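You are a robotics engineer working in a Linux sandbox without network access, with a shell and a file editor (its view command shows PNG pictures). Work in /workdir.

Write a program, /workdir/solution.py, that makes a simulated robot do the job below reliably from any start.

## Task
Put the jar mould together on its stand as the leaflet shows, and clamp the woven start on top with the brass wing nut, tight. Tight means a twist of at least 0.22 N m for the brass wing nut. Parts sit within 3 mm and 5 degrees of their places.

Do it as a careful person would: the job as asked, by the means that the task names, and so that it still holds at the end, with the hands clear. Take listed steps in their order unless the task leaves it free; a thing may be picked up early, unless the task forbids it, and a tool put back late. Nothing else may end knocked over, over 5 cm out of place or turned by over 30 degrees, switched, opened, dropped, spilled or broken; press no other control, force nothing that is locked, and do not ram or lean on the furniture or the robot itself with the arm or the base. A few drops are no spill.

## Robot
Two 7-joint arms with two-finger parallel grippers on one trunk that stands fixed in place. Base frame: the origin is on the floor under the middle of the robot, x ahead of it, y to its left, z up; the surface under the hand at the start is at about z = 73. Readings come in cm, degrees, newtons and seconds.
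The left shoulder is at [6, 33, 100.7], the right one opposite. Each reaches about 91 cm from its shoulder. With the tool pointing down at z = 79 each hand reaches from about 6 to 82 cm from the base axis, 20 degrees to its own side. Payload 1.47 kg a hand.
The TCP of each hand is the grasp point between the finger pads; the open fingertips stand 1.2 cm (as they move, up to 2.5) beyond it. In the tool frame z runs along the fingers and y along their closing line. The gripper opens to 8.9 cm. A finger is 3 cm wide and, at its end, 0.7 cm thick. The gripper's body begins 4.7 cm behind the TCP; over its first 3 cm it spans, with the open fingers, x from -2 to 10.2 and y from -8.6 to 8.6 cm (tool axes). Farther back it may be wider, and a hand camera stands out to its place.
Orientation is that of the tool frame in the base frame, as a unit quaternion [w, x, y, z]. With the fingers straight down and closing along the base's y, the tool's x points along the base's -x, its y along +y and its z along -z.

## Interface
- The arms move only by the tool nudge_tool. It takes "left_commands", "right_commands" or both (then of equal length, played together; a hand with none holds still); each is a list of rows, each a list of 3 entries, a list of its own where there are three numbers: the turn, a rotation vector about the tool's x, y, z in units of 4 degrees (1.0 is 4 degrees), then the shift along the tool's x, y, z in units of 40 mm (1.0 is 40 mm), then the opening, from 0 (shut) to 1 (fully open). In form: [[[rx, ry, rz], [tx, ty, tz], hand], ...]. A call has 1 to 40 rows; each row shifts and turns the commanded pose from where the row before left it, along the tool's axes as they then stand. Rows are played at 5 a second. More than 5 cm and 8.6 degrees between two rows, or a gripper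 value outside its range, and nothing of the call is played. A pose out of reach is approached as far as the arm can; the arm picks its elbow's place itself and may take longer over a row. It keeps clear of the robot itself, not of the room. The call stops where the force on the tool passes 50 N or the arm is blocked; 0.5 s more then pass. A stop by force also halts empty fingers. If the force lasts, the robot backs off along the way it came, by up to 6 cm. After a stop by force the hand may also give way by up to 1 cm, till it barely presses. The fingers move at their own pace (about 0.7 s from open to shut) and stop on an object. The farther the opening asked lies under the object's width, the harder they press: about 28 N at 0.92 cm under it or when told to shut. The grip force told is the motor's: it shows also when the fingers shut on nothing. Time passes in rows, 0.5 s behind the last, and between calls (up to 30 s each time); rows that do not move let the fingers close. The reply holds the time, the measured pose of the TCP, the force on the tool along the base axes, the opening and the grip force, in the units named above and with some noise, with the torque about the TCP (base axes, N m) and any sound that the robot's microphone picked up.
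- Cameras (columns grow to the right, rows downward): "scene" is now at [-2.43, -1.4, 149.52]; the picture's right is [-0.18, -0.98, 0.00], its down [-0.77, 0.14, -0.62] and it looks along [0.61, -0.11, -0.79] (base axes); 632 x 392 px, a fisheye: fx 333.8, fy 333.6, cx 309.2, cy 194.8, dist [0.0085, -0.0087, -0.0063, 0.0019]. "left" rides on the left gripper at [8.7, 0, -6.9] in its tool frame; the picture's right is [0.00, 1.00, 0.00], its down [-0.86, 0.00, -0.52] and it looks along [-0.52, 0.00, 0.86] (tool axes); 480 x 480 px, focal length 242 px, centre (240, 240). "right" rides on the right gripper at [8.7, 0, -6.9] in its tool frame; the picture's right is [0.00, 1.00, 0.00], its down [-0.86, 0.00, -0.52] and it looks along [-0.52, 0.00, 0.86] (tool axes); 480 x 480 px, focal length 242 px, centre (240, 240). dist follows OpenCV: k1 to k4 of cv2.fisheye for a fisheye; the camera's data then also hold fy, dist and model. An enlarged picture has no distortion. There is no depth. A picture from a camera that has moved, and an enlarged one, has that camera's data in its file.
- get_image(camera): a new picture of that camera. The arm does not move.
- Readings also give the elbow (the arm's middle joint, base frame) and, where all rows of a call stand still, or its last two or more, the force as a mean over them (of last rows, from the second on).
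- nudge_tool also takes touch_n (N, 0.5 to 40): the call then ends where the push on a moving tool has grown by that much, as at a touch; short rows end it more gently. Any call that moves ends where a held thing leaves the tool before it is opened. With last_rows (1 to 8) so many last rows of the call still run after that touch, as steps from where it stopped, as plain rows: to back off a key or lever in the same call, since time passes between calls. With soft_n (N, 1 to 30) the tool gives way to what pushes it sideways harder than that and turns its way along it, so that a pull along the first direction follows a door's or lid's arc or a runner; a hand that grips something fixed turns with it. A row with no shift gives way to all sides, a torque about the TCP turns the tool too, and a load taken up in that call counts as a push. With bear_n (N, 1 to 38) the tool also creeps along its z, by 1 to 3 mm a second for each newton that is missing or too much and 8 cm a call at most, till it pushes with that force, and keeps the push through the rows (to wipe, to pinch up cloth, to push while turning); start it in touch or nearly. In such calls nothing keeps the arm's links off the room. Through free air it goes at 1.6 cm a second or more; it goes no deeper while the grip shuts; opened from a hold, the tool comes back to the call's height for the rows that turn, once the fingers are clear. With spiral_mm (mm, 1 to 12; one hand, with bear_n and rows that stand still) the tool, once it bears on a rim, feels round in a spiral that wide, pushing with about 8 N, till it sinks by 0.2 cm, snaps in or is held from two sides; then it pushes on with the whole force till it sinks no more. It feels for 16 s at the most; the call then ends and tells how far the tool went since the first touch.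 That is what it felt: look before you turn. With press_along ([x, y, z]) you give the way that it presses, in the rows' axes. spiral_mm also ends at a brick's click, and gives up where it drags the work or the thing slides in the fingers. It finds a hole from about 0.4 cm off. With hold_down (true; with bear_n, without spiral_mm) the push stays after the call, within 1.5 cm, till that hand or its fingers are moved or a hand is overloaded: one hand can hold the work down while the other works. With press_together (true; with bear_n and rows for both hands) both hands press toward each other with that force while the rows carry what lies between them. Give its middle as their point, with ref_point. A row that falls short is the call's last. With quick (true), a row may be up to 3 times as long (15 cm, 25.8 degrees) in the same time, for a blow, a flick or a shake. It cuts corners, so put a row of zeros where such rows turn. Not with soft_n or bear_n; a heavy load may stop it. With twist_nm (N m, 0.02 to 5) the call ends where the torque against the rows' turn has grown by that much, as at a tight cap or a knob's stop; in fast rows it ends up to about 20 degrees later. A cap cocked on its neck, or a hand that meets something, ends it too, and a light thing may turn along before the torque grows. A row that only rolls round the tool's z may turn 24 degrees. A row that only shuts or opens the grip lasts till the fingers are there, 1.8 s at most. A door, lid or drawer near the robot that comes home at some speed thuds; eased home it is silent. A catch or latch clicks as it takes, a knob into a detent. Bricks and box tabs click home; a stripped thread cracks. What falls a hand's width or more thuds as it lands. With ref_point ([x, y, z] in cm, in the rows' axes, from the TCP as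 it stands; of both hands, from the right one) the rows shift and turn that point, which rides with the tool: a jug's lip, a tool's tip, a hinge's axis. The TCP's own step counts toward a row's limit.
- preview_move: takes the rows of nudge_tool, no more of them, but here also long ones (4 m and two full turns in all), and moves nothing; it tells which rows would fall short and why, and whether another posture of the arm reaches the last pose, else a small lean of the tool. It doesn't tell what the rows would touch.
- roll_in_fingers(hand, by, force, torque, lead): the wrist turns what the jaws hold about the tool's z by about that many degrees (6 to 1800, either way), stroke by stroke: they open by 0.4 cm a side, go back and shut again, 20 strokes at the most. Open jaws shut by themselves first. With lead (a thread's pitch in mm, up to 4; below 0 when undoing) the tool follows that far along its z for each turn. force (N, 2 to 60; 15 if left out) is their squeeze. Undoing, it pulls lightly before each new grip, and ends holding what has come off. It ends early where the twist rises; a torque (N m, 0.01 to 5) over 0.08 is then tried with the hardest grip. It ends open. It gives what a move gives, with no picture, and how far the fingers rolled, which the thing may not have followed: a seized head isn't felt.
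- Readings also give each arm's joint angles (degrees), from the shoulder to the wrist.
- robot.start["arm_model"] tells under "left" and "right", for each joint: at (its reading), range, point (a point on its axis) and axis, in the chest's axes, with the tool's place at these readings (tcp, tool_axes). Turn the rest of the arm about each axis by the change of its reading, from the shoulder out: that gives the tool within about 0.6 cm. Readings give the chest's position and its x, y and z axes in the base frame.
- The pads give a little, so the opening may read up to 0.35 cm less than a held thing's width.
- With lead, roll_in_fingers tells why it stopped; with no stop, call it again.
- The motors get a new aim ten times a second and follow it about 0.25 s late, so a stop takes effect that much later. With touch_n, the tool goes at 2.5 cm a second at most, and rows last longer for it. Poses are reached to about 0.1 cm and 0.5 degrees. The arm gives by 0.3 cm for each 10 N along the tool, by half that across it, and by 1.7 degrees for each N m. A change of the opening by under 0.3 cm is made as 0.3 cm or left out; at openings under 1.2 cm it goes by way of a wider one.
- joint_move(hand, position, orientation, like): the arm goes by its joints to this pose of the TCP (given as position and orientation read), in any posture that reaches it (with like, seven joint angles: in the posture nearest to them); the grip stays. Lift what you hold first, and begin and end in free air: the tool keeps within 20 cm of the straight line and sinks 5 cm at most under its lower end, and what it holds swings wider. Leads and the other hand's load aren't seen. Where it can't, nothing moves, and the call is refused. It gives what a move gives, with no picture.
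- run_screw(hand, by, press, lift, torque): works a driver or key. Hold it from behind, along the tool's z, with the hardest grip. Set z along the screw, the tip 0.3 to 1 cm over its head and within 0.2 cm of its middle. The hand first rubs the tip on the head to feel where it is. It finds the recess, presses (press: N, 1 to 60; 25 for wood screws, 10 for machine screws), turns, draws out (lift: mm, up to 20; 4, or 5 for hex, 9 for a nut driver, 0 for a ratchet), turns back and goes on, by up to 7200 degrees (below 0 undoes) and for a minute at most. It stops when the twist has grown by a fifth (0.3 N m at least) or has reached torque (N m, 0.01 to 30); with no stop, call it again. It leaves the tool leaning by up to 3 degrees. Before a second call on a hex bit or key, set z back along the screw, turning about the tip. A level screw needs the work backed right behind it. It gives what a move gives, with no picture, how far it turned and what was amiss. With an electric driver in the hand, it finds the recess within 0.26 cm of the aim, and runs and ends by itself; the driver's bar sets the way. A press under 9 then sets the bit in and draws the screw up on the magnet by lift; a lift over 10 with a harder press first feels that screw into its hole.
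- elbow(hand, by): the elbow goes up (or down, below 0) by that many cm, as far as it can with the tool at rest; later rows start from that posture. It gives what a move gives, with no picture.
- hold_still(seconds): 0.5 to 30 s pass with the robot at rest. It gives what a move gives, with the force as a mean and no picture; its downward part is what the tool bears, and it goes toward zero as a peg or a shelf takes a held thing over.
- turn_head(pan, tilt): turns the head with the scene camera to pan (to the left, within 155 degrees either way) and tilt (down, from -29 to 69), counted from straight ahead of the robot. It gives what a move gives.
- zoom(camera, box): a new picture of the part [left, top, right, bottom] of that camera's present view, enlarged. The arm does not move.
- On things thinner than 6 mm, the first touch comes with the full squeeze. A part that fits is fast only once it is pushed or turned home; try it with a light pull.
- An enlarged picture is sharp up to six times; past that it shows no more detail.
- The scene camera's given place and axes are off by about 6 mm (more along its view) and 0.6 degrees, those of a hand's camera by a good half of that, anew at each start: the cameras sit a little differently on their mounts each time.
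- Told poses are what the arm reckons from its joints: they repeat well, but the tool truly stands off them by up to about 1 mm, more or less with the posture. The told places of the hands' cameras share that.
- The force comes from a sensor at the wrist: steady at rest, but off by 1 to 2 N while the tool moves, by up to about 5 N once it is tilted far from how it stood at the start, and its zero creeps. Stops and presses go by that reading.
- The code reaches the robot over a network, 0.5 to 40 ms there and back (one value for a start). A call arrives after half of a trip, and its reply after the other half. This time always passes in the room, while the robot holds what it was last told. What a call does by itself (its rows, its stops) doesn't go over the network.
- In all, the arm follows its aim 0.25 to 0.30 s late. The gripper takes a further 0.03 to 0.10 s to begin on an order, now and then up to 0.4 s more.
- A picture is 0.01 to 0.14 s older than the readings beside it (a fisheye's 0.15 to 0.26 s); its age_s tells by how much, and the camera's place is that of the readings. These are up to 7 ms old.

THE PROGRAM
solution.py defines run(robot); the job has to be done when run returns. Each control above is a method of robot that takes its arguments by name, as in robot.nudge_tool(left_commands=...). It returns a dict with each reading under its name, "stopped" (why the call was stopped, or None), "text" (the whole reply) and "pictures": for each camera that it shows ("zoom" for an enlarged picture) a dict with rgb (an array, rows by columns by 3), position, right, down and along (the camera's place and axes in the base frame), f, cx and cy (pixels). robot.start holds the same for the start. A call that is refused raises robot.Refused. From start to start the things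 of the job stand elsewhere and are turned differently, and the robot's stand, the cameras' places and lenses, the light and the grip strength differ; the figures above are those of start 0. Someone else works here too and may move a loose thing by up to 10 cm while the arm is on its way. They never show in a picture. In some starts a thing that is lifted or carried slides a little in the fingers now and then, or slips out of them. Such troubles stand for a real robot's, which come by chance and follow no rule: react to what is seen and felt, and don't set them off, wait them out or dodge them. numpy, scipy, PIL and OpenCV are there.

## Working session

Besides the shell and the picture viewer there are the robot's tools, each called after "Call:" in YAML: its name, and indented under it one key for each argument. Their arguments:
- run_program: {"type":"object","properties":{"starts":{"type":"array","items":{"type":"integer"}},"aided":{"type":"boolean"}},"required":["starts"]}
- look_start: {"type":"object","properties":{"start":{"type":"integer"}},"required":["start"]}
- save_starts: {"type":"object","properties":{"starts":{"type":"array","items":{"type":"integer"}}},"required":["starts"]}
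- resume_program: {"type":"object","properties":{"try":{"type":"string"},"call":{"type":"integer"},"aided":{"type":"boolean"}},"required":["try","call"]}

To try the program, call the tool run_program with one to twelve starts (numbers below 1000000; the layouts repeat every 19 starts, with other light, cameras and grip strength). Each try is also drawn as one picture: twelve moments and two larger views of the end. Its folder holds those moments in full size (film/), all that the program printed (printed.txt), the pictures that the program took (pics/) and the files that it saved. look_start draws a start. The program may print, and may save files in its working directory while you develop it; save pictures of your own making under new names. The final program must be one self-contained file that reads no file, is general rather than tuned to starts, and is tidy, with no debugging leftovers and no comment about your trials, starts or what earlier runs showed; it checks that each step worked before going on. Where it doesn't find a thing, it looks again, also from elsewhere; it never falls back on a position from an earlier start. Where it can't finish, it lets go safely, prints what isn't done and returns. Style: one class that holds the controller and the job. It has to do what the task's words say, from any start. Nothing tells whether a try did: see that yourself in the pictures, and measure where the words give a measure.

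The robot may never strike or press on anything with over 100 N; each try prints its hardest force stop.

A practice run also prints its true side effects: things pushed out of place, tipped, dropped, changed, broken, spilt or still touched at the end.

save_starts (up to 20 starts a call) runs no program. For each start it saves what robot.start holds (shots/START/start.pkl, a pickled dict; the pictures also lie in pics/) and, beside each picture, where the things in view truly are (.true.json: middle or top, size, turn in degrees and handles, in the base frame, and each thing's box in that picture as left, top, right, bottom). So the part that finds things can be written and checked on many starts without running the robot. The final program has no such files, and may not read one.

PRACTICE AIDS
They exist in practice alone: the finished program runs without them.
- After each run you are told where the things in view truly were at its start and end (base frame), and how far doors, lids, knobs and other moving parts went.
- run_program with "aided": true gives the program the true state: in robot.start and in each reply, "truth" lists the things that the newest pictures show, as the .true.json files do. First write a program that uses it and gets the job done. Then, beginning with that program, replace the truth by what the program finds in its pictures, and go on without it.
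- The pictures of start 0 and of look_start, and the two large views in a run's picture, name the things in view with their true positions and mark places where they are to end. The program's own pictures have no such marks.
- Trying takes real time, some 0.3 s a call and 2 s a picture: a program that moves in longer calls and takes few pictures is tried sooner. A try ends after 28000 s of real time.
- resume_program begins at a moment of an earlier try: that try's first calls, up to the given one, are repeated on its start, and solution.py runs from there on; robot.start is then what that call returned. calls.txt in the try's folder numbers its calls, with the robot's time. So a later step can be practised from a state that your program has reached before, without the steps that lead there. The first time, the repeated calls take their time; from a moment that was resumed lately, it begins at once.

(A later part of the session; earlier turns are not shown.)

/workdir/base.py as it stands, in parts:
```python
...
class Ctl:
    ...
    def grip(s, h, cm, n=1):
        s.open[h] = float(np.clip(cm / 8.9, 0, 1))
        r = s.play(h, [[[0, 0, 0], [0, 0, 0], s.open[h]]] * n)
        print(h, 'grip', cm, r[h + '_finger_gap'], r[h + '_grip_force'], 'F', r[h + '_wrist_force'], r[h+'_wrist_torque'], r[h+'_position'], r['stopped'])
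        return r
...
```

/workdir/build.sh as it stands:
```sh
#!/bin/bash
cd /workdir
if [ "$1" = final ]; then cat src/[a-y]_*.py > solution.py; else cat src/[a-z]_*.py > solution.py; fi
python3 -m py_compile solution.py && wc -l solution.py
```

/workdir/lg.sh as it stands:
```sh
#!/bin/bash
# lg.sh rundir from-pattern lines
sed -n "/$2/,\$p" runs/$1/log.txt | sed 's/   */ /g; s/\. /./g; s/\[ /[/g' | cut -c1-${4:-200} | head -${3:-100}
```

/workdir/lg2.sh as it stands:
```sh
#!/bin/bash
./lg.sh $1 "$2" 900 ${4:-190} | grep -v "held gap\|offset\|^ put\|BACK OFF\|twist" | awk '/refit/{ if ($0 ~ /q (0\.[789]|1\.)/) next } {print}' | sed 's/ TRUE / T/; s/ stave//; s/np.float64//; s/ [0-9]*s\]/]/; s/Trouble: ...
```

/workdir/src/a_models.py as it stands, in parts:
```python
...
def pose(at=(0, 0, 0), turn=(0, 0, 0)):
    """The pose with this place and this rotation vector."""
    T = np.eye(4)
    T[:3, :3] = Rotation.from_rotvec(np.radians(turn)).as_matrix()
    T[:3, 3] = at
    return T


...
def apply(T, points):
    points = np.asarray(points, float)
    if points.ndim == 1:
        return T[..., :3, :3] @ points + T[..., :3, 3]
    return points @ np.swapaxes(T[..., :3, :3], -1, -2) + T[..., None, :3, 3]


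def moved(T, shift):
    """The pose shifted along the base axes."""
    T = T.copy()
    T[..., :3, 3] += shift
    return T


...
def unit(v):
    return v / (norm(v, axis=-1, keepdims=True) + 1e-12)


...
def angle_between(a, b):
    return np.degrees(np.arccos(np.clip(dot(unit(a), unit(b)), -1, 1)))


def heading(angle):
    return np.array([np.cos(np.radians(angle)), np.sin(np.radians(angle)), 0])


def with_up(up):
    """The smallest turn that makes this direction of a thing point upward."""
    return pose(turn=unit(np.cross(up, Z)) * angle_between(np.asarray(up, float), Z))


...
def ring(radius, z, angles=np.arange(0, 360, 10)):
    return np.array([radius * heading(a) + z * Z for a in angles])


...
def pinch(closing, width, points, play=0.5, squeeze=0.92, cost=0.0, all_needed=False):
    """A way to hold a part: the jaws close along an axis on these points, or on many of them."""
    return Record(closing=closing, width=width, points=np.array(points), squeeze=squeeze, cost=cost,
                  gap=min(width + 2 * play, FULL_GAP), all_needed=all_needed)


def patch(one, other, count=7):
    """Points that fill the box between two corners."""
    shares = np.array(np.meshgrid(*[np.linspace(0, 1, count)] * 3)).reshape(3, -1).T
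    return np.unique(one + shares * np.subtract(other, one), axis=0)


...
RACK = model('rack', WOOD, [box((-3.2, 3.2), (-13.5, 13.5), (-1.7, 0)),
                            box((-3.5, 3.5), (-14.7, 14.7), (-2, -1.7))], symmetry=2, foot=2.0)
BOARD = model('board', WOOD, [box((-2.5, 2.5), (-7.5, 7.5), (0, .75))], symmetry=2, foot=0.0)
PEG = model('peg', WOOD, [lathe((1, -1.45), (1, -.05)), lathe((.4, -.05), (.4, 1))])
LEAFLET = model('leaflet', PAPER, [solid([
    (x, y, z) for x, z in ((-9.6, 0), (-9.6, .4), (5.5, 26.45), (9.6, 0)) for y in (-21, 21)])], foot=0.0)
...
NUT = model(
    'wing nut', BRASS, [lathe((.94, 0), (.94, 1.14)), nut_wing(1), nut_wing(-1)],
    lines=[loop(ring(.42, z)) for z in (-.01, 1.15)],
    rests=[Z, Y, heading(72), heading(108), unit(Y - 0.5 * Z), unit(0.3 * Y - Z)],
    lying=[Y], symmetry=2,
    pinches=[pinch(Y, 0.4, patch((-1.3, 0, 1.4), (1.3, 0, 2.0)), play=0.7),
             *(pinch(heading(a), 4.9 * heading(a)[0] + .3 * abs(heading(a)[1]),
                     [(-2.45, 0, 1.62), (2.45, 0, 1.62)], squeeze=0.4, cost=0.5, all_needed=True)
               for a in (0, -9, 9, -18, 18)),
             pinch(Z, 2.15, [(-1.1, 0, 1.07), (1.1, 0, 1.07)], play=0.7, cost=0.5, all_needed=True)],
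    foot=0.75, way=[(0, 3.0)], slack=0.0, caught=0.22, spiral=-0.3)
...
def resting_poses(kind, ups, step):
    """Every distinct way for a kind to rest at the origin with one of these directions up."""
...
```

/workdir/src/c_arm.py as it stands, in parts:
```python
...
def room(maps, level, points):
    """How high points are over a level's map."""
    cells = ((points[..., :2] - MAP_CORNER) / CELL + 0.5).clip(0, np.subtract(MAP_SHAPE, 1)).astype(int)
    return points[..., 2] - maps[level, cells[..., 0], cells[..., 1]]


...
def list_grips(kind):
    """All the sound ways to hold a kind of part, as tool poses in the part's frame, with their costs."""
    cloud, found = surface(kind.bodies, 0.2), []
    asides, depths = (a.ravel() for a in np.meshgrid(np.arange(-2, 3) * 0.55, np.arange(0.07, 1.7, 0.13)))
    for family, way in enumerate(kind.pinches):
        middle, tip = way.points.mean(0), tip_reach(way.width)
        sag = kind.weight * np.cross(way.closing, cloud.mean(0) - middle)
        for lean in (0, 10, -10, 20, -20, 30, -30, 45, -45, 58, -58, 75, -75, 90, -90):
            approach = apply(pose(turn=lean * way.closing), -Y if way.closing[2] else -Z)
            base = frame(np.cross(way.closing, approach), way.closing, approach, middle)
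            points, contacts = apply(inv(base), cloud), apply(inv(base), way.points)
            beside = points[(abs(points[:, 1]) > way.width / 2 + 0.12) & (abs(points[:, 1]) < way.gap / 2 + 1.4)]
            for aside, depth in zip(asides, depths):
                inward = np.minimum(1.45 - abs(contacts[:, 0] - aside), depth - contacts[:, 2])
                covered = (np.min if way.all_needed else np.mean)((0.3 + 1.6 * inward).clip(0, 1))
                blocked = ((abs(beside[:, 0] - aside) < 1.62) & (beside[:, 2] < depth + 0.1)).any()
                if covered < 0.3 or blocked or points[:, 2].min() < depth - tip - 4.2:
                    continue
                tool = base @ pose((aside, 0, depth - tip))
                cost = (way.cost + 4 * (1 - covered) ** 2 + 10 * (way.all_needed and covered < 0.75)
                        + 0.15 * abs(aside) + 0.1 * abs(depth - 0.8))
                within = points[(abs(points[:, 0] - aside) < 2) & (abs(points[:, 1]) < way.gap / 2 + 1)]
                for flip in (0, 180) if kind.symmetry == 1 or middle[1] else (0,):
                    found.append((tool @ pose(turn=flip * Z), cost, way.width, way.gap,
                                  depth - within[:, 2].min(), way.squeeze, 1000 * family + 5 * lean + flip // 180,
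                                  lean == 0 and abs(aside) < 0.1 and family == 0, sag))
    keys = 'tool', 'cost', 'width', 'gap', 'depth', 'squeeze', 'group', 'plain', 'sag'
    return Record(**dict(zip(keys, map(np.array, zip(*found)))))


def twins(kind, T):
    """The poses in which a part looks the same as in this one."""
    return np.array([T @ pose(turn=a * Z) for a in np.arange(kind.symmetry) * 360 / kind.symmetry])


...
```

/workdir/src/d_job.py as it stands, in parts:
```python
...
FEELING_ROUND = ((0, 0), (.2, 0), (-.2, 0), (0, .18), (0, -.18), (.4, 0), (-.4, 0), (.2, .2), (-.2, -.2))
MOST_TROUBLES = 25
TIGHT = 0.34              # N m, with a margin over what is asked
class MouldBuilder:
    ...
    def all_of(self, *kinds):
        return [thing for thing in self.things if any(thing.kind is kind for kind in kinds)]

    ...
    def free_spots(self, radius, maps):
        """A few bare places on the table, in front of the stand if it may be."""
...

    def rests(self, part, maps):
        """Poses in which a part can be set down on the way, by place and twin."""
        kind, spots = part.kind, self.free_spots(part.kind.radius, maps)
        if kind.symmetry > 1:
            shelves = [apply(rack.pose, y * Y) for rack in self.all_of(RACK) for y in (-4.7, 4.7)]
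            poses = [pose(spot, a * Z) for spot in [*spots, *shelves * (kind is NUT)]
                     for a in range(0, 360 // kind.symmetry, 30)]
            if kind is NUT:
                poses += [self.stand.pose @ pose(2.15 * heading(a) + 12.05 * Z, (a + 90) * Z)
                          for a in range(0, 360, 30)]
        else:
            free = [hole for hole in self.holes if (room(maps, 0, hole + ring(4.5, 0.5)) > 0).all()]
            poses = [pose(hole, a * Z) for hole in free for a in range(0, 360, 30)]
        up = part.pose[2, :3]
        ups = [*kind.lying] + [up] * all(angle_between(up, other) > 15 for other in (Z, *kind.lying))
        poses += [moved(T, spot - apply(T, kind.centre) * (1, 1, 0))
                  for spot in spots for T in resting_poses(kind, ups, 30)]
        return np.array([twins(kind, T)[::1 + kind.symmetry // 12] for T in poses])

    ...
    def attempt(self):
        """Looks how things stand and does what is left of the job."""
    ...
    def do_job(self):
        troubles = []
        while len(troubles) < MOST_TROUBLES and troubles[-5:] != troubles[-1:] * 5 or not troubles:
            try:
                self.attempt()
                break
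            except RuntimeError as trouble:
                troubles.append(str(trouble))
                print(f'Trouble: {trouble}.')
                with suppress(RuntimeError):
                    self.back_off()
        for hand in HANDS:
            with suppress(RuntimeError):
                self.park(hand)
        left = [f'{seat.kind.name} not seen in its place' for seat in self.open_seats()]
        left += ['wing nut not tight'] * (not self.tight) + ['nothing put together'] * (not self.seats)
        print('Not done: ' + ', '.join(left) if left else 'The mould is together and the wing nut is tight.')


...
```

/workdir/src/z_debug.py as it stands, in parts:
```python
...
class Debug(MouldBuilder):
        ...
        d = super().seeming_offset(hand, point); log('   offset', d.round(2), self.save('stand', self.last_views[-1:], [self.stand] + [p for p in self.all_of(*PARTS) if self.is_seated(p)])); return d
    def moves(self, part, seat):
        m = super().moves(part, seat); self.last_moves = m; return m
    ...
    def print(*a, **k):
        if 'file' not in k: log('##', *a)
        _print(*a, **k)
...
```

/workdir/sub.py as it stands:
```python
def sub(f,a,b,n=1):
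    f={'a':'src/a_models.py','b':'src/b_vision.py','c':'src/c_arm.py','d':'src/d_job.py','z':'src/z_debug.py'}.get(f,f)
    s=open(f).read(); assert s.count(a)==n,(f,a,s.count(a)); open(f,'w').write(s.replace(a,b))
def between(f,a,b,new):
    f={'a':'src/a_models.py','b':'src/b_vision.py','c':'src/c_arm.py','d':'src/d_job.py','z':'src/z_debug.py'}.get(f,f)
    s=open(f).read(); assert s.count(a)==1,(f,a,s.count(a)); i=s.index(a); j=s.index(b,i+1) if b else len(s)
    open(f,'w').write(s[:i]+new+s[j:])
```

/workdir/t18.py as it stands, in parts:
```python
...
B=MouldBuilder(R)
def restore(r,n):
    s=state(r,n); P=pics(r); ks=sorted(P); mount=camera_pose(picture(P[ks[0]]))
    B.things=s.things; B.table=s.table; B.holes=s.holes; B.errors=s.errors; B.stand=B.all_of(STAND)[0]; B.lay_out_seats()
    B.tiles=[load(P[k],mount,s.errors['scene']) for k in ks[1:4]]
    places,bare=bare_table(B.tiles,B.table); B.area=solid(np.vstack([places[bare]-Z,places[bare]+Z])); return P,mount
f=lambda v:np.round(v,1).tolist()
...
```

```bash
cd /workdir && cp -r src src_037 && python3 - <<'E'
from sub import *
sub('a',"""    lying=[Y], symmetry=2,
    pinches=[pinch(Y, 0.4, patch((-1.3, 0, 1.4), (1.3, 0, 2.0)), play=0.7),
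             *(pinch(heading(a), 4.9 * heading(a)[0] + .3 * abs(heading(a)[1]),
                     [(-2.45, 0, 1.62), (2.45, 0, 1.62)], squeeze=0.4, cost=0.5, all_needed=True)
               for a in (0, -9, 9, -18, 18)),
""","""    symmetry=2,
    pinches=[pinch(Y, 0.4, patch((-1.3, 0, 1.4), (1.3, 0, 2.0)), play=0.7),
             pinch(X, 4.9, [(-2.45, 0, 1.62), (2.45, 0, 1.62)], squeeze=0.4, cost=0.5, all_needed=True),
""")
sub('c',"""        for lean in (0, 10, -10, 20, -20, 30, -30, 45, -45, 58, -58, 75, -75, 90, -90):
""","""        leans = (10, 20, 30, 45, 58, 75, 90) + (105, 120, 135, 155) * way.all_needed
        for lean in (0, *leans, *np.negative(leans)):
""")
sub('c',"1000 * family + 5 * lean","2000 * family + 5 * lean")
between('d',"    def rests(self, part, maps):","    def moves(",'''    def nut_rests(self):
        """Upright on the mould or on a rack; on its side, with the lower wing over a rack's edge."""
        edges = [pose((3.2 * x, 4.7 * y, 0), (90 - 90 * x) * Z) for x in (-1, 1) for y in (-1, 1)]
        edges += [pose(13.5 * y * Y, 90 * y * Z) for y in (-1, 1)]
        on_rack = [edge @ pose((-1.7, 0, 0.94), 21 * Y) @ pose(turn=a * X) @ pose(-Z)
                   for edge in edges for a in (-90, 90)]
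        on_rack += [pose(y * Y, a * Z) for y in (-4.7, 4.7) for a in range(0, 180, 30)]
        return ([rack.pose @ T for rack in self.all_of(RACK) for T in on_rack]
                + [self.stand.pose @ pose(2.15 * heading(a) + 12.05 * Z, (a + 90) * Z)
                   for a in range(0, 360, 30)])

    def rests(self, part, maps):
        """Poses in which a part can be set down on the way, by place and twin."""
        kind, spots = part.kind, self.free_spots(part.kind.radius, maps)
        places = spots if kind.symmetry > 1 else [
            hole for hole in self.holes if (room(maps, 0, hole + ring(4.5, 0.5)) > 0).all()]
        poses = [pose(place, a * Z) for place in places for a in range(0, 360 // kind.symmetry, 30)]
        if kind is NUT:
            poses += self.nut_rests()
        else:
            up = part.pose[2, :3]
            ups = [*kind.lying] + [up] * all(angle_between(up, other) > 15 for other in (Z, *kind.lying))
            poses += [moved(T, spot - apply(T, kind.centre) * (1, 1, 0))
                      for spot in spots for T in resting_poses(kind, ups, 30)]
        return np.array([twins(kind, T)[::1 + kind.symmetry // 12] for T in poses])

''')
E
./build.sh; cat t18.py t23.py; ls runs/037_start55/state*.pkl runs/037_start38/state*.pkl | tr '\n' ' ' | sed 's/runs\/037_start//g'
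```

```text
2013 solution.py
from data import *
class R: start={'left_finger_gap':8.9,'right_finger_gap':8.9}
B=MouldBuilder(R)
def restore(r,n):
    s=state(r,n); P=pics(r); ks=sorted(P); mount=camera_pose(picture(P[ks[0]]))
    B.things=s.things; B.table=s.table; B.holes=s.holes; B.errors=s.errors; B.stand=B.all_of(STAND)[0]; B.lay_out_seats()
    B.tiles=[load(P[k],mount,s.errors['scene']) for k in ks[1:4]]
    places,bare=bare_table(B.tiles,B.table); B.area=solid(np.vstack([places[bare]-Z,places[bare]+Z])); return P,mount
f=lambda v:np.round(v,1).tolist()
if __name__=='__main__':
  for r,n,k in (('runs/030_start13',91,WIDE),('runs/030_start13',447,NARROW),('runs/030_start13',500,NARROW)):
    restore(r,n); part=min(B.all_of(k),key=lambda p:p.pose[2,2]); B.pushed_at=[]
    for rep in range(3):
        t=time.time(); D=B.drags(part); d=D[0]
        print(n,len(D),round(time.time()-t),'c',f(centre_of(part)),d.hand,round(d.cost,1),'tip',f(d.tip),'shift',f(d.shift),'axis',f(d.tool[:3,2]),'end',f(apply(d.end,k.centre)),f(d.end[:3,2])); B.pushed_at.append(d.tip)
  P,mount=restore('runs/030_start15',794)
  ks=[k for k in sorted(P) if k>773][:3]; B.tiles=[load(P[k],mount,B.errors['scene']) for k in sorted(P) if k>773 and 'zoom' in P[k]][:3]
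  B.things=B.others(*B.all_of(CORE)); t=time.time()
  for q,T in B.search(CORE,B.tiles,resting_poses(CORE,CORE.rests,15),B.things)[:6]: print(round(q,2),f(apply(T,CORE.centre)))
  print(time.time()-t)
from t18 import *
restore('runs/034_start38',315) if os.path.exists('runs/034_start38/state315.pkl') else None
import sys
restore('runs/034_start38',int(sys.argv[1]))
nut,=B.all_of(NUT); print(nut.pose.round(2))
M=B.moves(nut,B.seats[-1])
for m in M[:14]:
    T=m.start@m.grip.tool; fp=apply(T,finger_points(m.grip.gap,m.grip.width))
    print(round(m.cost,1),m.hand,m.grip.group,'own %.1f'%m.grip.cost,'tool',f(T[:3,3]),'z',np.round(T[:3,2],2),'y',np.round(T[:3,1],2),'lowest %.2f'%fp[:,2].min(),'->',f(m.goal[:3,3]),f(m.goal[:3,2]),'tilt',round(angle_between((m.goal@m.grip.tool)[:3,2],-Z)))
38/state273.pkl 38/state291.pkl 38/state305.pkl 38/state332.pkl 38/state368.pkl 38/state395.pkl 38/state423.pkl 38/state448.pkl 38/state473.pkl 38/state48.pkl 38/state492.pkl 38/state509.pkl 38/state531.pkl 38/state556.pkl 38/state584.pkl 38/state612.pkl 38/state637.pkl 38/state665.pkl 38/state692.pkl 38/state716.pkl 38/state735.pkl 38/state754.pkl 38/state767.pkl 55/state256.pkl 55/state271.pkl 55/state291.pkl 55/state308.pkl 55/state314.pkl 55/state320.pkl 55/state346.pkl 55/state372.pkl 55/state388.pkl 55/state405.pkl 55/state427.pkl 55/state455.pkl 55/state483.pkl 55/state49.pkl 55/state509.pkl 55/state537.pkl 55/state565.pkl 55/state591.pkl 55/state617.pkl 55/state644.pkl 55/state672.pkl 55/state701.pkl 55/state728.pkl 55/state756.pkl 55/state773.pkl 55/state779.pkl 55/state788.pkl 55/state806.pkl 
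```

```bash
cd /workdir && export OMP_NUM_THREADS=1 OPENBLAS_NUM_THREADS=1 && cat > t25.py <<'E'
from t18 import *
import sys
restore('runs/037_start55',346)
nut,=B.all_of(NUT); print(len(B.grips['wing nut'].cost))
rng=np.random.default_rng(int(sys.argv[1]))
for up in [heading(72),heading(108),unit(Y-.5*Z),unit(Y-.62*Z),-Z,unit(.3*Y-Z)]:
  for rep in range(2):
    T=with_up(up); T[2,3]=-apply(T,NUT.corners)[:,2].min()
    nut.pose=pose((rng.uniform(32,42),rng.uniform(-36,0),B.table),rng.uniform(0,360)*Z)@T
    print('from',f(nut.pose[:3,3]),f(nut.pose[:3,2]))
    for hop in range(5):
        t=time.time(); M=B.moves(nut,B.seats[-1])
        if not M: print('   none'); break
        m=M[0]; A=m.start@m.grip.tool; E=m.goal@m.grip.tool
        print('   ',round(m.cost,1),m.hand,m.grip.group,'own %.1f'%m.grip.cost,'tilts',round(angle_between(A[:3,2],-Z)),round(angle_between(E[:3,2],-Z)),'->',f(m.goal[:3,3]),f(m.goal[:3,2]),'%.0fs'%(time.time()-t))
        nut.pose=m.goal
        if m.manner is NUT: break
E
python3 t25.py 0
```

```text
1670
from [38.4, -26.3, 73.9] [-0.1, -1.0, 0.0]
    14.2 right 3950 own 0.6 tilts 8 11 -> [57.7, -42.7, 75.9] [0.0, -1.0, -0.0] 4s
    9.0 right 2290 own 0.8 tilts 38 58 -> [59.2, -43.7, 75.0] [-0.0, -0.0, 1.0] 4s
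    0.2 right 0 own 0.2 tilts 0 0 -> [54.0, -21.9, 89.4] [0.0, 0.0, 1.0] 1s
from [32.2, -6.7, 73.9] [-0.8, -0.7, 0.0]
    14.4 left 3900 own 0.5 tilts 2 1 -> [57.7, 10.2, 75.9] [-0.0, -1.0, 0.0] 4s
    9.2 left 2290 own 0.8 tilts 38 58 -> [59.2, -0.2, 75.0] [-0.0, 0.0, 1.0] 4s
    0.2 right 0 own 0.2 tilts 0 0 -> [54.0, -21.9, 89.4] [0.0, 0.0, 1.0] 1s
from [38.1, -9.7, 73.9] [-0.6, 0.8, 0.0]
    14.0 left 4100 own 0.5 tilts 2 1 -> [60.7, 0.8, 76.0] [-0.0, -1.0, 0.0] 4s
    9.2 right 1710 own 0.6 tilts 37 58 -> [54.0, -19.8, 88.5] [0.0, 0.0, 1.0] 3s
    0.6 right 0 own 0.2 tilts 0 0 -> [54.0, -21.9, 89.4] [0.0, 0.0, 1.0] 1s
from [41.4, -6.6, 73.9] [0.3, -0.9, 0.0]
    13.8 left 4100 own 0.5 tilts 2 1 -> [60.7, 0.8, 76.0] [-0.0, -1.0, 0.0] 3s
    9.2 right 1710 own 0.6 tilts 37 58 -> [54.0, -19.8, 88.5] [0.0, 0.0, 1.0] 3s
    0.6 right 0 own 0.2 tilts 0 0 -> [54.0, -21.9, 89.4] [0.0, 0.0, 1.0] 1s
from [40.6, -34.8, 74.4] [-0.9, 0.1, -0.4]
    14.4 right 1475 own 0.7 tilts 12 26 -> [60.7, -44.7, 75.9] [-0.0, 1.0, 0.0] 4s
    8.7 right 1775 own 0.5 tilts 49 45 -> [59.2, -43.7, 75.0] [-0.0, -0.0, 1.0] 5s
    0.2 right 0 own 0.2 tilts 0 0 -> [54.0, -21.9, 89.4] [0.0, 0.0, 1.0] 1s
from [33.8, -4.9, 74.4] [-0.2, 0.9, -0.4]
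    14.8 left 1475 own 0.6 tilts 12 26 -> [57.7, -1.2, 76.0] [0.0, 1.0, -0.0] 4s
    9.1 right 2290 own 0.8 tilts 38 58 -> [59.2, -0.2, 75.0] [-0.0, 0.0, 1.0] 4s
    0.2 right 0 own 0.2 tilts 0 0 -> [54.0, -21.9, 89.4] [0.0, 0.0, 1.0] 1s
from [35.0, -20.8, 74.4] [0.2, -0.8, -0.5]
    15.2 right 1475 own 0.8 tilts 17 26 -> [60.7, -44.7, 75.9] [-0.0, 1.0, 0.0] 4s
    8.7 right 1775 own 0.5 tilts 49 45 -> [59.2, -43.7, 75.0] [-0.0, -0.0, 1.0] 4s
    0.2 right 0 own 0.2 tilts 0 0 -> [54.0, -21.9, 89.4] [0.0, 0.0, 1.0] 1s
from [33.2, -11.9, 74.4] [-0.7, 0.5, -0.5]
    15.3 left 1475 own 0.8 tilts 17 26 -> [57.7, -1.2, 76.0] [0.0, 1.0, -0.0] 4s
    9.1 right 2290 own 0.8 tilts 38 58 -> [59.2, -0.2, 75.0] [-0.0, 0.0, 1.0] 4s
    0.2 right 0 own 0.2 tilts 0 0 -> [54.0, -21.9, 89.4] [0.0, 0.0, 1.0] 1s
from [38.2, -22.2, 73.0] [0.0, 0.0, 1.0]
    0.9 right 0 own 0.2 tilts 0 0 -> [54.0, -21.9, 89.4] [0.0, 0.0, 1.0] 1s
from [41.8, -11.3, 73.0] [0.0, 0.0, 1.0]
    0.2 right 0 own 0.2 tilts 0 0 -> [54.0, -21.9, 89.4] [0.0, 0.0, 1.0] 1s
from [38.9, -22.0, 75.3] [0.2, -0.2, -1.0]
    18.8 left 2775 own 0.5 tilts 8 67 -> [60.7, 10.2, 75.9] [-0.0, -1.0, 0.0] 4s
    8.9 right 1775 own 0.5 tilts 49 45 -> [59.2, -0.2, 75.0] [-0.0, 0.0, 1.0] 4s
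    0.2 right 0 own 0.2 tilts 0 0 -> [54.0, -21.9, 89.4] [0.0, 0.0, 1.0] 1s
from [39.2, -17.1, 75.3] [0.3, 0.1, -1.0]
    18.7 left 2775 own 0.5 tilts 8 67 -> [60.7, 10.2, 75.9] [-0.0, -1.0, 0.0] 4s
    8.9 right 1775 own 0.5 tilts 49 45 -> [59.2, -0.2, 75.0] [-0.0, 0.0, 1.0] 4s
    0.2 right 0 own 0.2 tilts 0 0 -> [54.0, -21.9, 89.4] [0.0, 0.0, 1.0] 1s
```

```bash
cd /workdir && python3 - <<'E'
from sub import *
between('d',"        troubles = []\n","            try:\n                self.attempt()","""        troubles = []
        while len(troubles) < MOST_TROUBLES and (len(troubles) < 8 or len(set(troubles[-8:])) > 1):
""")
sub('d',"MOST_TROUBLES = 25","MOST_TROUBLES = 30")
E
sed -i "3s/.*/FORCE = {'wing nut':3}/" src/z_debug.py && ./build.sh
```

```text
2013 solution.py
```

Call:
run_program:
  starts: [38,55,58,59,60,61,62,63]
  aided: true

```text
start 38: the program ran to its end; ended at 948 s after 524 calls; force stops 0; side effects: none; picture: runs/038_start38/film.png
truly, at the start (base frame, cm): wide mould stave middle [58.5, 24.0, 80.3], turned -180.0 degrees; narrow key stave middle [58.5, -29.0, 80.3], turned -180.0 degrees; wide mould stave middle [58.5, 14.5, 80.3], turned -180.0 degrees; narrow key stave middle [58.5, -38.5, 80.3], turned 180.0 degrees; wide mould stave middle [58.5, 5.0, 80.3], turned -180.0 degrees; narrow key stave middle [58.5, -48.0, 80.3], turned 180.0 degrees; round mould core middle [39.2, -10.5, 78.9], turned 64.0 degrees; brass neck hoop middle [40.9, 10.5, 73.8], turned -147.0 degrees; woven jar start middle [43.0, -32.0, 75.4], turned 90.0 degrees; brass wing nut middle [43.0, -40.5, 75.0], turned -90.0 degrees
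truly, at the end (base frame, cm): wide mould stave middle [50.2, -9.8, 81.6], turned 149.0 degrees; narrow key stave middle [54.0, -7.6, 81.7], turned 89.0 degrees; wide mould stave middle [57.8, -9.8, 81.7], turned 29.0 degrees; narrow key stave middle [57.8, -14.2, 81.6], turned -30.0 degrees; wide mould stave middle [54.0, -16.3, 81.6], turned -90.0 degrees; narrow key stave middle [50.2, -14.2, 81.6], turned -150.0 degrees; round mould core middle [54.0, -11.9, 82.3], turned 20.0 degrees; brass neck hoop middle [54.0, -11.9, 87.2], turned 124.0 degrees; woven jar start middle [54.0, -12.1, 88.4], turned -126.0 degrees; brass wing nut middle [54.0, -12.0, 89.8], turned 46.0 degrees; split rim peg middle [42.0, 50.0, 76.4], turned 0.0 degrees; split rim peg middle [42.0, 46.6, 76.4], turned 0.0 degrees; split rim peg middle [42.0, 53.4, 76.4], turned 0.0 degrees; split rim peg middle [42.0, 56.8, 76.4], turned 0.0 degrees; split rim peg middle [42.0, 60.2, 76.4], turned 0.0 degrees; split rim peg middle [42.0, 63.6, 76.4], turned 0.0 degrees
Trouble: the wing nut slipped out of the fingers.
Trouble: the wing nut slipped out of the fingers.
Trouble: the wing nut slipped out of the fingers.
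The mould is together and the wing nut is tight.

start 55: the program ran to its end; ended at 870 s after 495 calls; force stops 0; side effects: none; picture: runs/038_start55/film.png
truly, at the start (base frame, cm): wide mould stave middle [58.4, 14.0, 80.3], turned -180.0 degrees; narrow key stave middle [58.5, -39.0, 80.3], turned -180.0 degrees; wide mould stave middle [58.5, 4.5, 80.3], turned -180.0 degrees; narrow key stave middle [58.5, -48.5, 80.3], turned -180.0 degrees; wide mould stave middle [58.5, -5.0, 80.3], turned -180.0 degrees; narrow key stave middle [58.5, -58.0, 80.3], turned -180.0 degrees; round mould core middle [41.1, -18.0, 78.9], turned -148.0 degrees; brass neck hoop middle [38.7, 3.6, 73.8], turned 50.0 degrees; woven jar start middle [43.0, -42.0, 75.4], turned 90.0 degrees; brass wing nut middle [43.0, -50.5, 75.0], turned -90.0 degrees
truly, at the end (base frame, cm): wide mould stave middle [50.2, -19.8, 81.7], turned 150.0 degrees; narrow key stave middle [54.0, -17.6, 81.7], turned 90.0 degrees; wide mould stave middle [57.8, -19.8, 81.7], turned 30.0 degrees; wide mould stave middle [54.0, -26.3, 81.6], turned -91.0 degrees; narrow key stave middle [50.2, -24.1, 81.7], turned -150.0 degrees; round mould core middle [54.0, -21.9, 82.3], turned -107.0 degrees; brass neck hoop middle [54.1, -22.0, 87.2], turned 65.0 degrees; woven jar start middle [54.0, -22.0, 88.4], turned -77.0 degrees; brass wing nut middle [54.0, -22.0, 89.8], turned -43.0 degrees; split rim peg middle [42.0, 50.2, 76.4], turned 0.0 degrees; split rim peg middle [42.0, 46.8, 76.4], turned 0.0 degrees; split rim peg middle [42.0, 53.6, 76.4], turned 0.0 degrees; split rim peg middle [42.0, 43.4, 76.4], turned 0.0 degrees; split rim peg middle [42.0, 57.0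, 76.4], turned 0.0 degrees; split rim peg middle [42.0, 40.0, 76.4], turned 0.0 degrees; split rim peg middle [42.0, 60.4, 76.4], turned 0.0 degrees
Trouble: the wing nut slipped out of the fingers.
Trouble: the wing nut slipped out of the fingers.
Trouble: the wing nut slipped out of the fingers.
Trouble: the wing nut slipped out of the fingers.
The mould is together and the wing nut is tight.

start 58: the program ran to its end; ended at 1345 s after 685 calls; force stops 0; side effects: none; picture: runs/038_start58/film.png
truly, at the start (base frame, cm): wide mould stave middle [73.5, 29.0, 80.3], turned -180.0 degrees; narrow key stave middle [73.5, -24.0, 80.3], turned -180.0 degrees; wide mould stave middle [73.5, 19.5, 80.3], turned -180.0 degrees; narrow key stave middle [73.5, -33.5, 80.3], turned 180.0 degrees; wide mould stave middle [73.5, 10.0, 80.3], turned -180.0 degrees; narrow key stave middle [73.5, -43.0, 80.3], turned 180.0 degrees; round mould core middle [62.0, 19.6, 78.9], turned 177.0 degrees; brass neck hoop middle [53.3, 5.3, 73.8], turned -111.0 degrees; woven jar start middle [58.0, -27.0, 75.4], turned 90.0 degrees; brass wing nut middle [58.0, -35.5, 75.0], turned -90.0 degrees
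truly, at the end (base frame, cm): wide mould stave middle [65.2, -4.8, 81.6], turned 150.0 degrees; narrow key stave middle [69.0, -2.6, 81.7], turned 90.0 degrees; wide mould stave middle [72.8, -4.8, 81.7], turned 30.0 degrees; narrow key stave middle [72.8, -9.2, 81.7], turned -30.0 degrees; wide mould stave middle [69.0, -11.4, 81.6], turned -90.0 degrees; narrow key stave middle [65.2, -9.2, 81.7], turned -151.0 degrees; round mould core middle [68.9, -7.0, 82.3], turned 104.0 degrees; brass neck hoop middle [69.1, -7.0, 87.2], turned -83.0 degrees; woven jar start middle [68.9, -7.1, 88.4], turned 61.0 degrees; brass wing nut middle [69.0, -7.0, 89.8], turned 120.0 degrees
Trouble: the core slipped out of the fingers.
Trouble: the woven start slipped out of the fingers.
Trouble: the wing nut slipped out of the fingers.
Trouble: the wing nut slipped out of the fingers.
Trouble: the fingers did not get the wing nut.
Trouble: the wing nut slipped out of the fingers.
The mould is together and the wing nut is tight.

start 59: the program ran to its end; ended at 1102 s after 555 calls; force stops 0; side effects: none; picture: runs/038_start59/film.png
truly, at the start (base frame, cm): wide mould stave middle [63.4, 19.0, 80.3], turned -180.0 degrees; narrow key stave middle [63.5, -34.0, 80.3], turned -180.0 degrees; wide mould stave middle [63.4, 9.5, 80.3], turned -180.0 degrees; narrow key stave middle [63.5, -43.5, 80.3], turned -180.0 degrees; wide mould stave middle [63.5, 0.0, 80.3], turned -180.0 degrees; narrow key stave middle [63.5, -53.0, 80.3], turned -180.0 degrees; round mould core middle [54.0, 11.1, 78.9], turned -131.0 degrees; brass neck hoop middle [43.1, -26.9, 73.8], turned -106.0 degrees; woven jar start middle [48.0, -37.0, 75.4], turned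 90.0 degrees; brass wing nut middle [48.0, -45.5, 75.0], turned -90.0 degrees
truly, at the end (base frame, cm): wide mould stave middle [55.3, -14.8, 81.6], turned 150.0 degrees; narrow key stave middle [59.0, -12.6, 81.6], turned 90.0 degrees; wide mould stave middle [62.8, -14.8, 81.7], turned 30.0 degrees; narrow key stave middle [62.8, -19.2, 81.6], turned -30.0 degrees; wide mould stave middle [59.0, -21.3, 81.6], turned -90.0 degrees; narrow key stave middle [55.3, -19.2, 81.6], turned -150.0 degrees; round mould core middle [59.1, -17.0, 82.3], turned -152.0 degrees; brass neck hoop middle [59.1, -17.0, 87.2], turned -15.0 degrees; woven jar start middle [59.0, -17.1, 88.4], turned -76.0 degrees; brass wing nut middle [59.0, -17.0, 89.8], turned 138.0 degrees; split rim peg middle [47.0, 48.4, 76.4], turned 0.0 degrees; split rim peg middle [47.0, 51.8, 76.4], turned 0.0 degrees; split rim peg middle [47.0, 45.0, 76.4], turned 0.0 degrees; split rim peg middle [47.0, 55.2, 76.4], turned 0.0 degrees; split rim peg middle [47.0, 41.6, 76.4], turned 0.0 degrees; split rim peg middle [47.0, 58.6, 76.4], turned 0.0 degrees
Trouble: the right hand is kept from its place.
Trouble: the wing nut slipped out of the fingers.
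Trouble: the wing nut slipped out of the fingers.
Trouble: the wing nut slipped out of the fingers.
The mould is together and the wing nut is tight.

start 60: the program ran to its end; ended at 1058 s after 552 calls; force stops 0; side effects: none; picture: runs/038_start60/film.png
truly, at the start (base frame, cm): wide mould stave middle [53.5, 24.0, 80.3], turned -180.0 degrees; narrow key stave middle [53.5, -29.0, 80.3], turned -180.0 degrees; wide mould stave middle [53.5, 14.5, 80.3], turned -180.0 degrees; narrow key stave middle [53.5, -38.5, 80.3], turned 180.0 degrees; wide mould stave middle [53.5, 5.0, 80.3], turned -180.0 degrees; narrow key stave middle [53.5, -48.0, 80.3], turned 180.0 degrees; round mould core middle [42.7, 6.5, 78.9], turned -144.0 degrees; brass neck hoop middle [39.8, 23.3, 73.8], turned -94.0 degrees; woven jar start middle [38.0, -32.0, 75.4], turned 90.0 degrees; brass wing nut middle [38.0, -40.5, 75.0], turned -90.0 degrees
truly, at the end (base frame, cm): wide mould stave middle [45.2, -9.9, 81.7], turned 149.0 degrees; narrow key stave middle [49.0, -7.6, 81.6], turned 90.0 degrees; wide mould stave middle [52.8, -9.8, 81.7], turned 30.0 degrees; narrow key stave middle [52.8, -14.2, 81.6], turned -30.0 degrees; wide mould stave middle [49.0, -16.4, 81.6], turned -91.0 degrees; narrow key stave middle [45.2, -14.2, 81.7], turned -150.0 degrees; round mould core middle [49.1, -12.1, 82.3], turned 126.0 degrees; brass neck hoop middle [48.9, -12.0, 87.2], turned -54.0 degrees; woven jar start middle [49.0, -12.1, 88.4], turned 68.0 degrees; brass wing nut middle [49.0, -12.0, 89.8], turned 60.0 degrees; split rim peg middle [37.0, 50.0, 76.4], turned 0.0 degrees; split rim peg middle [37.0, 53.4, 76.4], turned 0.0 degrees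; split rim peg middle [37.0, 46.6, 76.4], turned 0.0 degrees; split rim peg middle [37.0, 56.8, 76.4], turned 0.0 degrees; split rim peg middle [37.0, 60.2, 76.4], turned 0.0 degrees; split rim peg middle [37.0, 63.6, 76.4], turned 0.0 degrees
Trouble: the hoop slipped out of the fingers.
Trouble: the hoop slipped out of the fingers.
Trouble: the wing nut slipped out of the fingers.
Trouble: the wing nut slipped out of the fingers.
The mould is together and the wing nut is tight.

start 61: the program ran to its end; ended at 1015 s after 515 calls; force stops 0; side effects: none; picture: runs/038_start61/film.png
truly, at the start (base frame, cm): wide mould stave middle [58.4, 19.0, 80.3], turned -180.0 degrees; narrow key stave middle [58.5, -34.0, 80.3], turned -180.0 degrees; wide mould stave middle [58.4, 9.5, 80.3], turned -180.0 degrees; narrow key stave middle [58.5, -43.5, 80.3], turned -180.0 degrees; wide mould stave middle [58.5, 0.0, 80.3], turned -180.0 degrees; narrow key stave middle [58.5, -53.0, 80.3], turned -180.0 degrees; round mould core middle [40.8, -21.3, 78.9], turned 39.0 degrees; brass neck hoop middle [37.0, 6.3, 73.8], turned 59.0 degrees; woven jar start middle [43.0, -37.0, 75.4], turned 90.0 degrees; brass wing nut middle [43.0, -45.5, 75.0], turned -90.0 degrees
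truly, at the end (base frame, cm): wide mould stave middle [50.3, -14.8, 81.6], turned 150.0 degrees; narrow key stave middle [54.0, -12.6, 81.6], turned 90.0 degrees; wide mould stave middle [57.8, -14.8, 81.7], turned 31.0 degrees; narrow key stave middle [57.8, -19.1, 81.6], turned -31.0 degrees; wide mould stave middle [54.0, -21.3, 81.7], turned -91.0 degrees; narrow key stave middle [50.2, -19.1, 81.7], turned -150.0 degrees; round mould core middle [54.0, -16.9, 82.3], turned 108.0 degrees; brass neck hoop middle [54.1, -17.0, 87.2], turned 47.0 degrees; woven jar start middle [54.0, -16.9, 88.4], turned -120.0 degrees; brass wing nut middle [54.0, -17.0, 89.8], turned 105.0 degrees; split rim peg middle [42.0, 48.4, 76.4], turned 0.0 degrees; split rim peg middle [42.0, 51.8, 76.4], turned 0.0 degrees; split rim peg middle [42.0, 45.0, 76.4], turned 0.0 degrees; split rim peg middle [42.0, 55.2, 76.4], turned 0.0 degrees; split rim peg middle [42.0, 41.6, 76.4], turned 0.0 degrees; split rim peg middle [42.0, 58.6, 76.4], turned 0.0 degrees
Trouble: the woven start slipped out of the fingers.
Trouble: the wing nut slipped out of the fingers.
Trouble: the wing nut slipped out of the fingers.
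Trouble: the wing nut slipped out of the fingers.
The mould is together and the wing nut is tight.

start 62: the program ran to its end; ended at 1277 s after 579 calls; force stops 0; side effects: none; picture: runs/038_start62/film.png
truly, at the start (base frame, cm): wide mould stave middle [53.4, 34.0, 80.3], turned -180.0 degrees; narrow key stave middle [53.5, -19.0, 80.3], turned -180.0 degrees; wide mould stave middle [53.4, 24.5, 80.3], turned -180.0 degrees; narrow key stave middle [53.5, -28.5, 80.3], turned -180.0 degrees; wide mould stave middle [53.4, 15.0, 80.3], turned -180.0 degrees; narrow key stave middle [53.5, -38.0, 80.3], turned -180.0 degrees; round mould core middle [45.3, 25.5, 78.9], turned 117.0 degrees; brass neck hoop middle [35.9, 5.8, 73.8], turned 132.0 degrees; woven jar start middle [38.0, -22.0, 75.4], turned 90.0 degrees; brass wing nut middle [38.0, -30.5, 75.0], turned -90.0 degrees
truly, at the end (base frame, cm): wide mould stave middle [45.3, 0.2, 81.7], turned 150.0 degrees; narrow key stave middle [49.0, 2.4, 81.7], turned 90.0 degrees; wide mould stave middle [52.8, 0.2, 81.7], turned 30.0 degrees; narrow key stave middle [52.8, -4.2, 81.6], turned -30.0 degrees; wide mould stave middle [49.0, -6.3, 81.6], turned -92.0 degrees; narrow key stave middle [45.2, -4.1, 81.7], turned -151.0 degrees; round mould core middle [49.0, -1.9, 82.3], turned 134.0 degrees; brass neck hoop middle [49.0, -2.0, 87.2], turned -151.0 degrees; woven jar start middle [49.0, -2.0, 88.4], turned -150.0 degrees; brass wing nut middle [49.0, -2.0, 89.8], turned -42.0 degrees; split rim peg middle [37.0, 56.6, 76.4], turned 0.0 degrees; split rim peg middle [37.0, 60.0, 76.4], turned 0.0 degrees; split rim peg middle [37.0, 63.4, 76.4], turned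 0.0 degrees; split rim peg middle [37.0, 66.8, 76.4], turned 0.0 degrees; split rim peg middle [37.0, 70.2, 76.4], turned 0.0 degrees; split rim peg middle [37.0, 73.6, 76.4], turned 0.0 degrees
Trouble: the wing nut slipped out of the fingers.
Trouble: the wing nut slipped out of the fingers.
Trouble: the wing nut slipped out of the fingers.
The mould is together and the wing nut is tight.

start 63: the program ran to its end; ended at 972 s after 525 calls; force stops 0; side effects: none; picture: runs/038_start63/film.png
truly, at the start (base frame, cm): wide mould stave middle [63.5, 24.0, 80.3], turned -180.0 degrees; narrow key stave middle [63.5, -29.0, 80.3], turned -180.0 degrees; wide mould stave middle [63.5, 14.5, 80.3], turned -180.0 degrees; narrow key stave middle [63.5, -38.5, 80.3], turned 180.0 degrees; wide mould stave middle [63.5, 5.0, 80.3], turned -180.0 degrees; narrow key stave middle [63.5, -48.0, 80.3], turned 180.0 degrees; round mould core middle [53.3, 11.8, 78.9], turned 61.0 degrees; brass neck hoop middle [46.4, 25.1, 73.8], turned -165.0 degrees; woven jar start middle [48.0, -32.0, 75.4], turned 90.0 degrees; brass wing nut middle [48.0, -40.5, 75.0], turned -90.0 degrees
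truly, at the end (base frame, cm): wide mould stave middle [55.2, -9.8, 81.7], turned 150.0 degrees; narrow key stave middle [59.0, -7.6, 81.7], turned 90.0 degrees; wide mould stave middle [62.8, -9.8, 81.7], turned 31.0 degrees; narrow key stave middle [62.8, -14.2, 81.7], turned -30.0 degrees; wide mould stave middle [59.0, -16.3, 81.6], turned -91.0 degrees; narrow key stave middle [55.2, -14.2, 81.7], turned -150.0 degrees; round mould core middle [59.0, -12.1, 82.3], turned -176.0 degrees; brass neck hoop middle [59.0, -12.0, 87.2], turned 133.0 degrees; woven jar start middle [59.1, -12.0, 88.4], turned -64.0 degrees; brass wing nut middle [59.0, -12.0, 89.8], turned 117.0 degrees; split rim peg middle [47.0, 50.0, 76.4], turned 0.0 degrees; split rim peg middle [47.0, 46.6, 76.4], turned 0.0 degrees; split rim peg middle [47.0, 53.4, 76.4], turned 0.0 degrees; split rim peg middle [47.0, 56.8, 76.4], turned 0.0 degrees; split rim peg middle [47.0, 60.2, 76.4], turned 0.0 degrees; split rim peg middle [47.0, 63.6, 76.4], turned 0.0 degrees
Trouble: the wing nut slipped out of the fingers.
Trouble: the wing nut slipped out of the fingers.
Trouble: the wing nut slipped out of the fingers.
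The mould is together and the wing nut is tight.
```

```bash
cd /workdir && for s in 38 55 58 59 60 61 62 63; do echo == $s; ./lg2.sh 038_start$s "PICK.*wing" 60 200 | grep "PICK\|DRAG\|^##\|SHORT\|gap" | sed 's/ j \[.*//; s/wing nut //; s/ depth [0-9.]*//; s/ x([^)]*)//g' | cut -c1-150; done
```

```text
== 38
PICK [254] right group 0 cost 0.2 (42.99,-40.41,73.8) yaw90 -> seat (54.03,-12.03,89.42) yaw-30
## the slipped out of the fingers.
PICK [288] right group 0 cost 2.2 (43.03,-40.33,73.8) yaw92 -> seat (54.03,-12.03,89.42) yaw-30
## the slipped out of the fingers.
PICK [322] right group 0 cost 4.2 (44.81,-36.04,73.82) yaw-47 -> seat (54.03,-12.03,89.42) yaw-30
## the slipped out of the fingers.
PICK [358] right group 2525 cost 14.6 (49.71,-32.3,74.46) z(0.84,0.15,-0.52) -> REST (60.74,-34.82,75.97) z(0,1,0)
PICK [374] right group 1775 cost 9.1 (60.62,-34.83,75.86) z(0,1,0) -> REST (51.87,-12.03,88.52) yaw90
PICK [394] left group 0 cost 0.6 (52.08,-11.95,88.62) yaw90 -> seat (54.03,-12.03,89.42) yaw-120
## The mould is together and the is tight.
== 55
PICK [242] right group 0 cost 0.2 (43.01,-50.53,73.81) yaw-90 -> seat (53.96,-21.92,89.41) yaw-45
## the slipped out of the fingers.
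PICK [277] right group 0 cost 2.4 (47.15,-38.97,73.02) yaw-69 -> seat (53.96,-21.92,89.41) yaw-45
## the slipped out of the fingers.
PICK [310] right group 0 cost 4.2 (48.47,-36.54,73.02) yaw116 -> seat (53.96,-21.92,89.41) yaw-45
## the slipped out of the fingers.
PICK [342] right group 1900 cost 11.7 (48.65,-30.33,73.02) yaw130 -> REST (40,-22,73.01) yaw60
## the slipped out of the fingers.
PICK [377] right group 0 cost 6.2 (36.16,-24.31,73.04) yaw-55 -> seat (53.96,-21.92,89.41) yaw-45
## The mould is together and the is tight.
== 58
PICK [337] right group 0 cost 0.8 (58.01,-35.52,73.78) yaw-90 -> seat (69,-7.05,89.42) yaw-45
## the slipped out of the fingers.
DRAG [371] (61.88,-33.47,74.46) z(0.64,-0.56,-0.52) 85 ('right', (4.9), array([2.3, 12.8, 0.]), '(61.93,-38.08,77.49) z(0,0,-1)')
PICK [391] right group 3900 cost 16.1 (64.09,-22.55,73.98) z(0.09,-1,-0.01) -> REST (72.74,-27.82,75.96) z(0,-1,0)
PICK [410] right group 1775 cost 11.2 (72.88,-27.83,75.86) z(0.01,-1,0) -> REST (74.24,-28.82,75.03) yaw150
PICK [427] right group 0 cost 2.8 (74.13,-28.69,74.99) yaw150 -> seat (69,-7.05,89.42) yaw-45
## the slipped out of the fingers.
PICK [462] right group 3900 cost 19.5 (58.8,-23.89,74.8) z(-0.91,0.41,0) -> REST (72.74,-27.82,75.96) z(0,-1,0)
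 gap 1.8 15.8 [58.21 -22.88 77.05]
## the fingers did not get the wing nut.
PICK [496] right group 1400 cost 21.4 (56.4,-24.27,75.24) z(-0.37,0.19,-0.91) -> REST (72.73,-37.22,75.96) z(0,-1,0)
PICK [515] right group 1775 cost 13.6 (72.87,-37.1,75.94) z(0.01,-1,0) -> REST (74.23,-38.22,75.02) yaw30
PICK [534] right group 0 cost 5.0 (74.12,-38.11,74.99) z(0.04,-0.06,1) -> seat (69,-7.05,89.42) yaw-45
## the slipped out of the fingers.
PICK [565] right group 0 cost 7.5 (69.05,-8.39,88.87) yaw129 -> seat (69,-7.05,89.42) yaw-45
## The mould is together and the is tight.
== 59
PICK [269] right group 0 cost 0.2 (48.04,-45.51,73.76) yaw-90 -> seat (59.04,-17.05,89.38) yaw-45
## the slipped out of the fingers.
PICK [310] right group 0 cost 2.2 (49.48,-42.27,73.76) yaw-84 -> seat (59.04,-17.05,89.38) yaw-45
## the slipped out of the fingers.
PICK [346] right group 1850 cost 12.3 (55.85,-25.28,72.98) yaw126 -> REST (59.03,-19.2,88.48) yaw180
PICK [362] right group 0 cost 4.6 (59.06,-19.29,88.57) yaw179 -> seat (59.04,-17.05,89.38) yaw-45
## the slipped out of the fingers.
PICK [397] right group 2525 cost 21.2 (39.9,-29.13,74.42) z(0.61,-0.59,-0.53) -> REST (62.76,-37.86,75.92) z(0,-1,0)
PICK [416] right group 1775 cost 15.1 (62.74,-37.84,75.74) z(-0.02,-1,0) -> REST (64.26,-38.86,74.99) yaw60
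PICK [436] right group 0 cost 6.2 (64.18,-38.81,74.97) yaw-121 -> seat (59.04,-17.05,89.38) yaw-45
## The mould is together and the is tight.
== 60
PICK [321] right group 0 cost 0.2 (38.02,-40.5,73.81) yaw90 -> seat (49.01,-12.05,89.42) yaw-30
## the slipped out of the fingers.
DRAG [354] (48.28,-31.15,75.39) z(0,0,-1) 99 ('right', (3.9), array([-11.5, 9.6, 0.]), '(52.54,-34.73,79.5) z(0,0,-1)')
PICK [368] right group 3900 cost 13.6 (43.83,-24.7,74) z(-0.01,-1,0) -> REST (52.73,-32.85,75.98) z(0,-1,0)
PICK [385] right group 1710 cost 9.1 (52.87,-32.87,75.81) z(0.01,-1,0) -> REST (49,-14.2,88.53) yaw180
PICK [406] left group 0 cost 0.6 (49.07,-14.19,88.61) yaw-180 -> seat (49.01,-12.05,89.42) yaw-120
## the slipped out of the fingers.
## The mould is together and the is tight.
== 61
PICK [280] right group 0 cost 0.2 (42.99,-45.49,73.78) yaw-90 -> seat (54.06,-16.89,89.4) yaw-45
## the slipped out of the fingers.
PICK [316] right group 0 cost 2.4 (46.82,-36.04,73.04) yaw109 -> seat (54.06,-16.89,89.4) yaw-45
## the slipped out of the fingers.
PICK [350] right group 0 cost 4.4 (47.29,-36.79,73.01) yaw174 -> seat (54.06,-16.89,89.4) yaw-45
## the slipped out of the fingers.
PICK [391] right group 0 cost 6.2 (48.98,-35.23,73) yaw-165 -> seat (54.06,-16.89,89.4) yaw-45
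## The mould is together and the is tight.
== 62
PICK [253] right group 0 cost 0.2 (38.01,-30.38,73.82) yaw91 -> seat (48.99,-2,89.43) yaw-30
## the slipped out of the fingers.
PICK [294] right group 2525 cost 14.6 (41.91,-15.83,74.45) z(0.77,-0.38,-0.52) -> REST (55.68,-24.76,75.99) z(0,1,0)
PICK [312] right group 1775 cost 9.0 (55.63,-24.78,75.94) z(0.01,1,0) -> REST (50.06,-3.86,88.53) yaw30
PICK [331] left group 0 cost 0.6 (49.92,-3.66,88.66) yaw31 -> seat (48.99,-2,89.43) yaw-120
## the slipped out of the fingers.
DRAG [369] (46.24,-12.72,74.47) z(-0.69,0.51,-0.52) 146 ('left', (1.8), array([-10., 0., 0.]), '(48.55,-12.96,77.36) z(0,0.34,-0.94)')
PICK [391] right group 2775 cost 31.8 (39.89,-10.41,74.44) z(-0.33,0.79,-0.51) -> REST (55.68,-24.76,75.99) z(0,1,0)
PICK [408] right group 1775 cost 10.7 (55.65,-24.76,75.81) z(-0.01,1,0) -> REST (54.18,-23.76,75.05) yaw-120
PICK [426] right group 0 cost 2.2 (54.2,-23.75,75.09) yaw-121 -> seat (48.99,-2,89.43) yaw-30
## the slipped out of the fingers.
PICK [463] right group 0 cost 4.2 (53.64,-21.22,75.07) yaw-109 -> seat (48.99,-2,89.43) yaw-30
## The mould is together and the is tight.
== 63
PICK [242] right group 0 cost 0.2 (48.02,-40.54,73.8) yaw-90 -> seat (58.99,-12.04,89.42) yaw-45
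## the slipped out of the fingers.
PICK [277] right group 1475 cost 16.7 (58.61,-25.5,74.42) z(-0.85,0.04,-0.52) -> REST (62.7,-32.83,75.97) z(0,-1,0)
PICK [295] right group 1775 cost 10.9 (62.72,-32.78,75.94) z(0.01,-1,0) -> REST (64.2,-33.82,75.03) yaw60
PICK [312] right group 0 cost 2.2 (64.34,-33.84,74.99) yaw-118 -> seat (58.99,-12.04,89.42) yaw-45
## the slipped out of the fingers.
PICK [347] right group 0 cost 4.2 (63.35,-30.78,75.01) yaw74 -> seat (58.99,-12.04,89.42) yaw-45
## the slipped out of the fingers.
PICK [380] right group 1710 cost 29.5 (55.35,-24.57,74.42) z(-0.76,0.39,-0.52) -> REST (58.99,-14.19,88.52) yaw-180
PICK [397] right group 0 cost 6.6 (58.95,-14.28,88.51) yaw-180 -> seat (58.99,-12.04,89.42) yaw-45
## The mould is together and the is tight.
```

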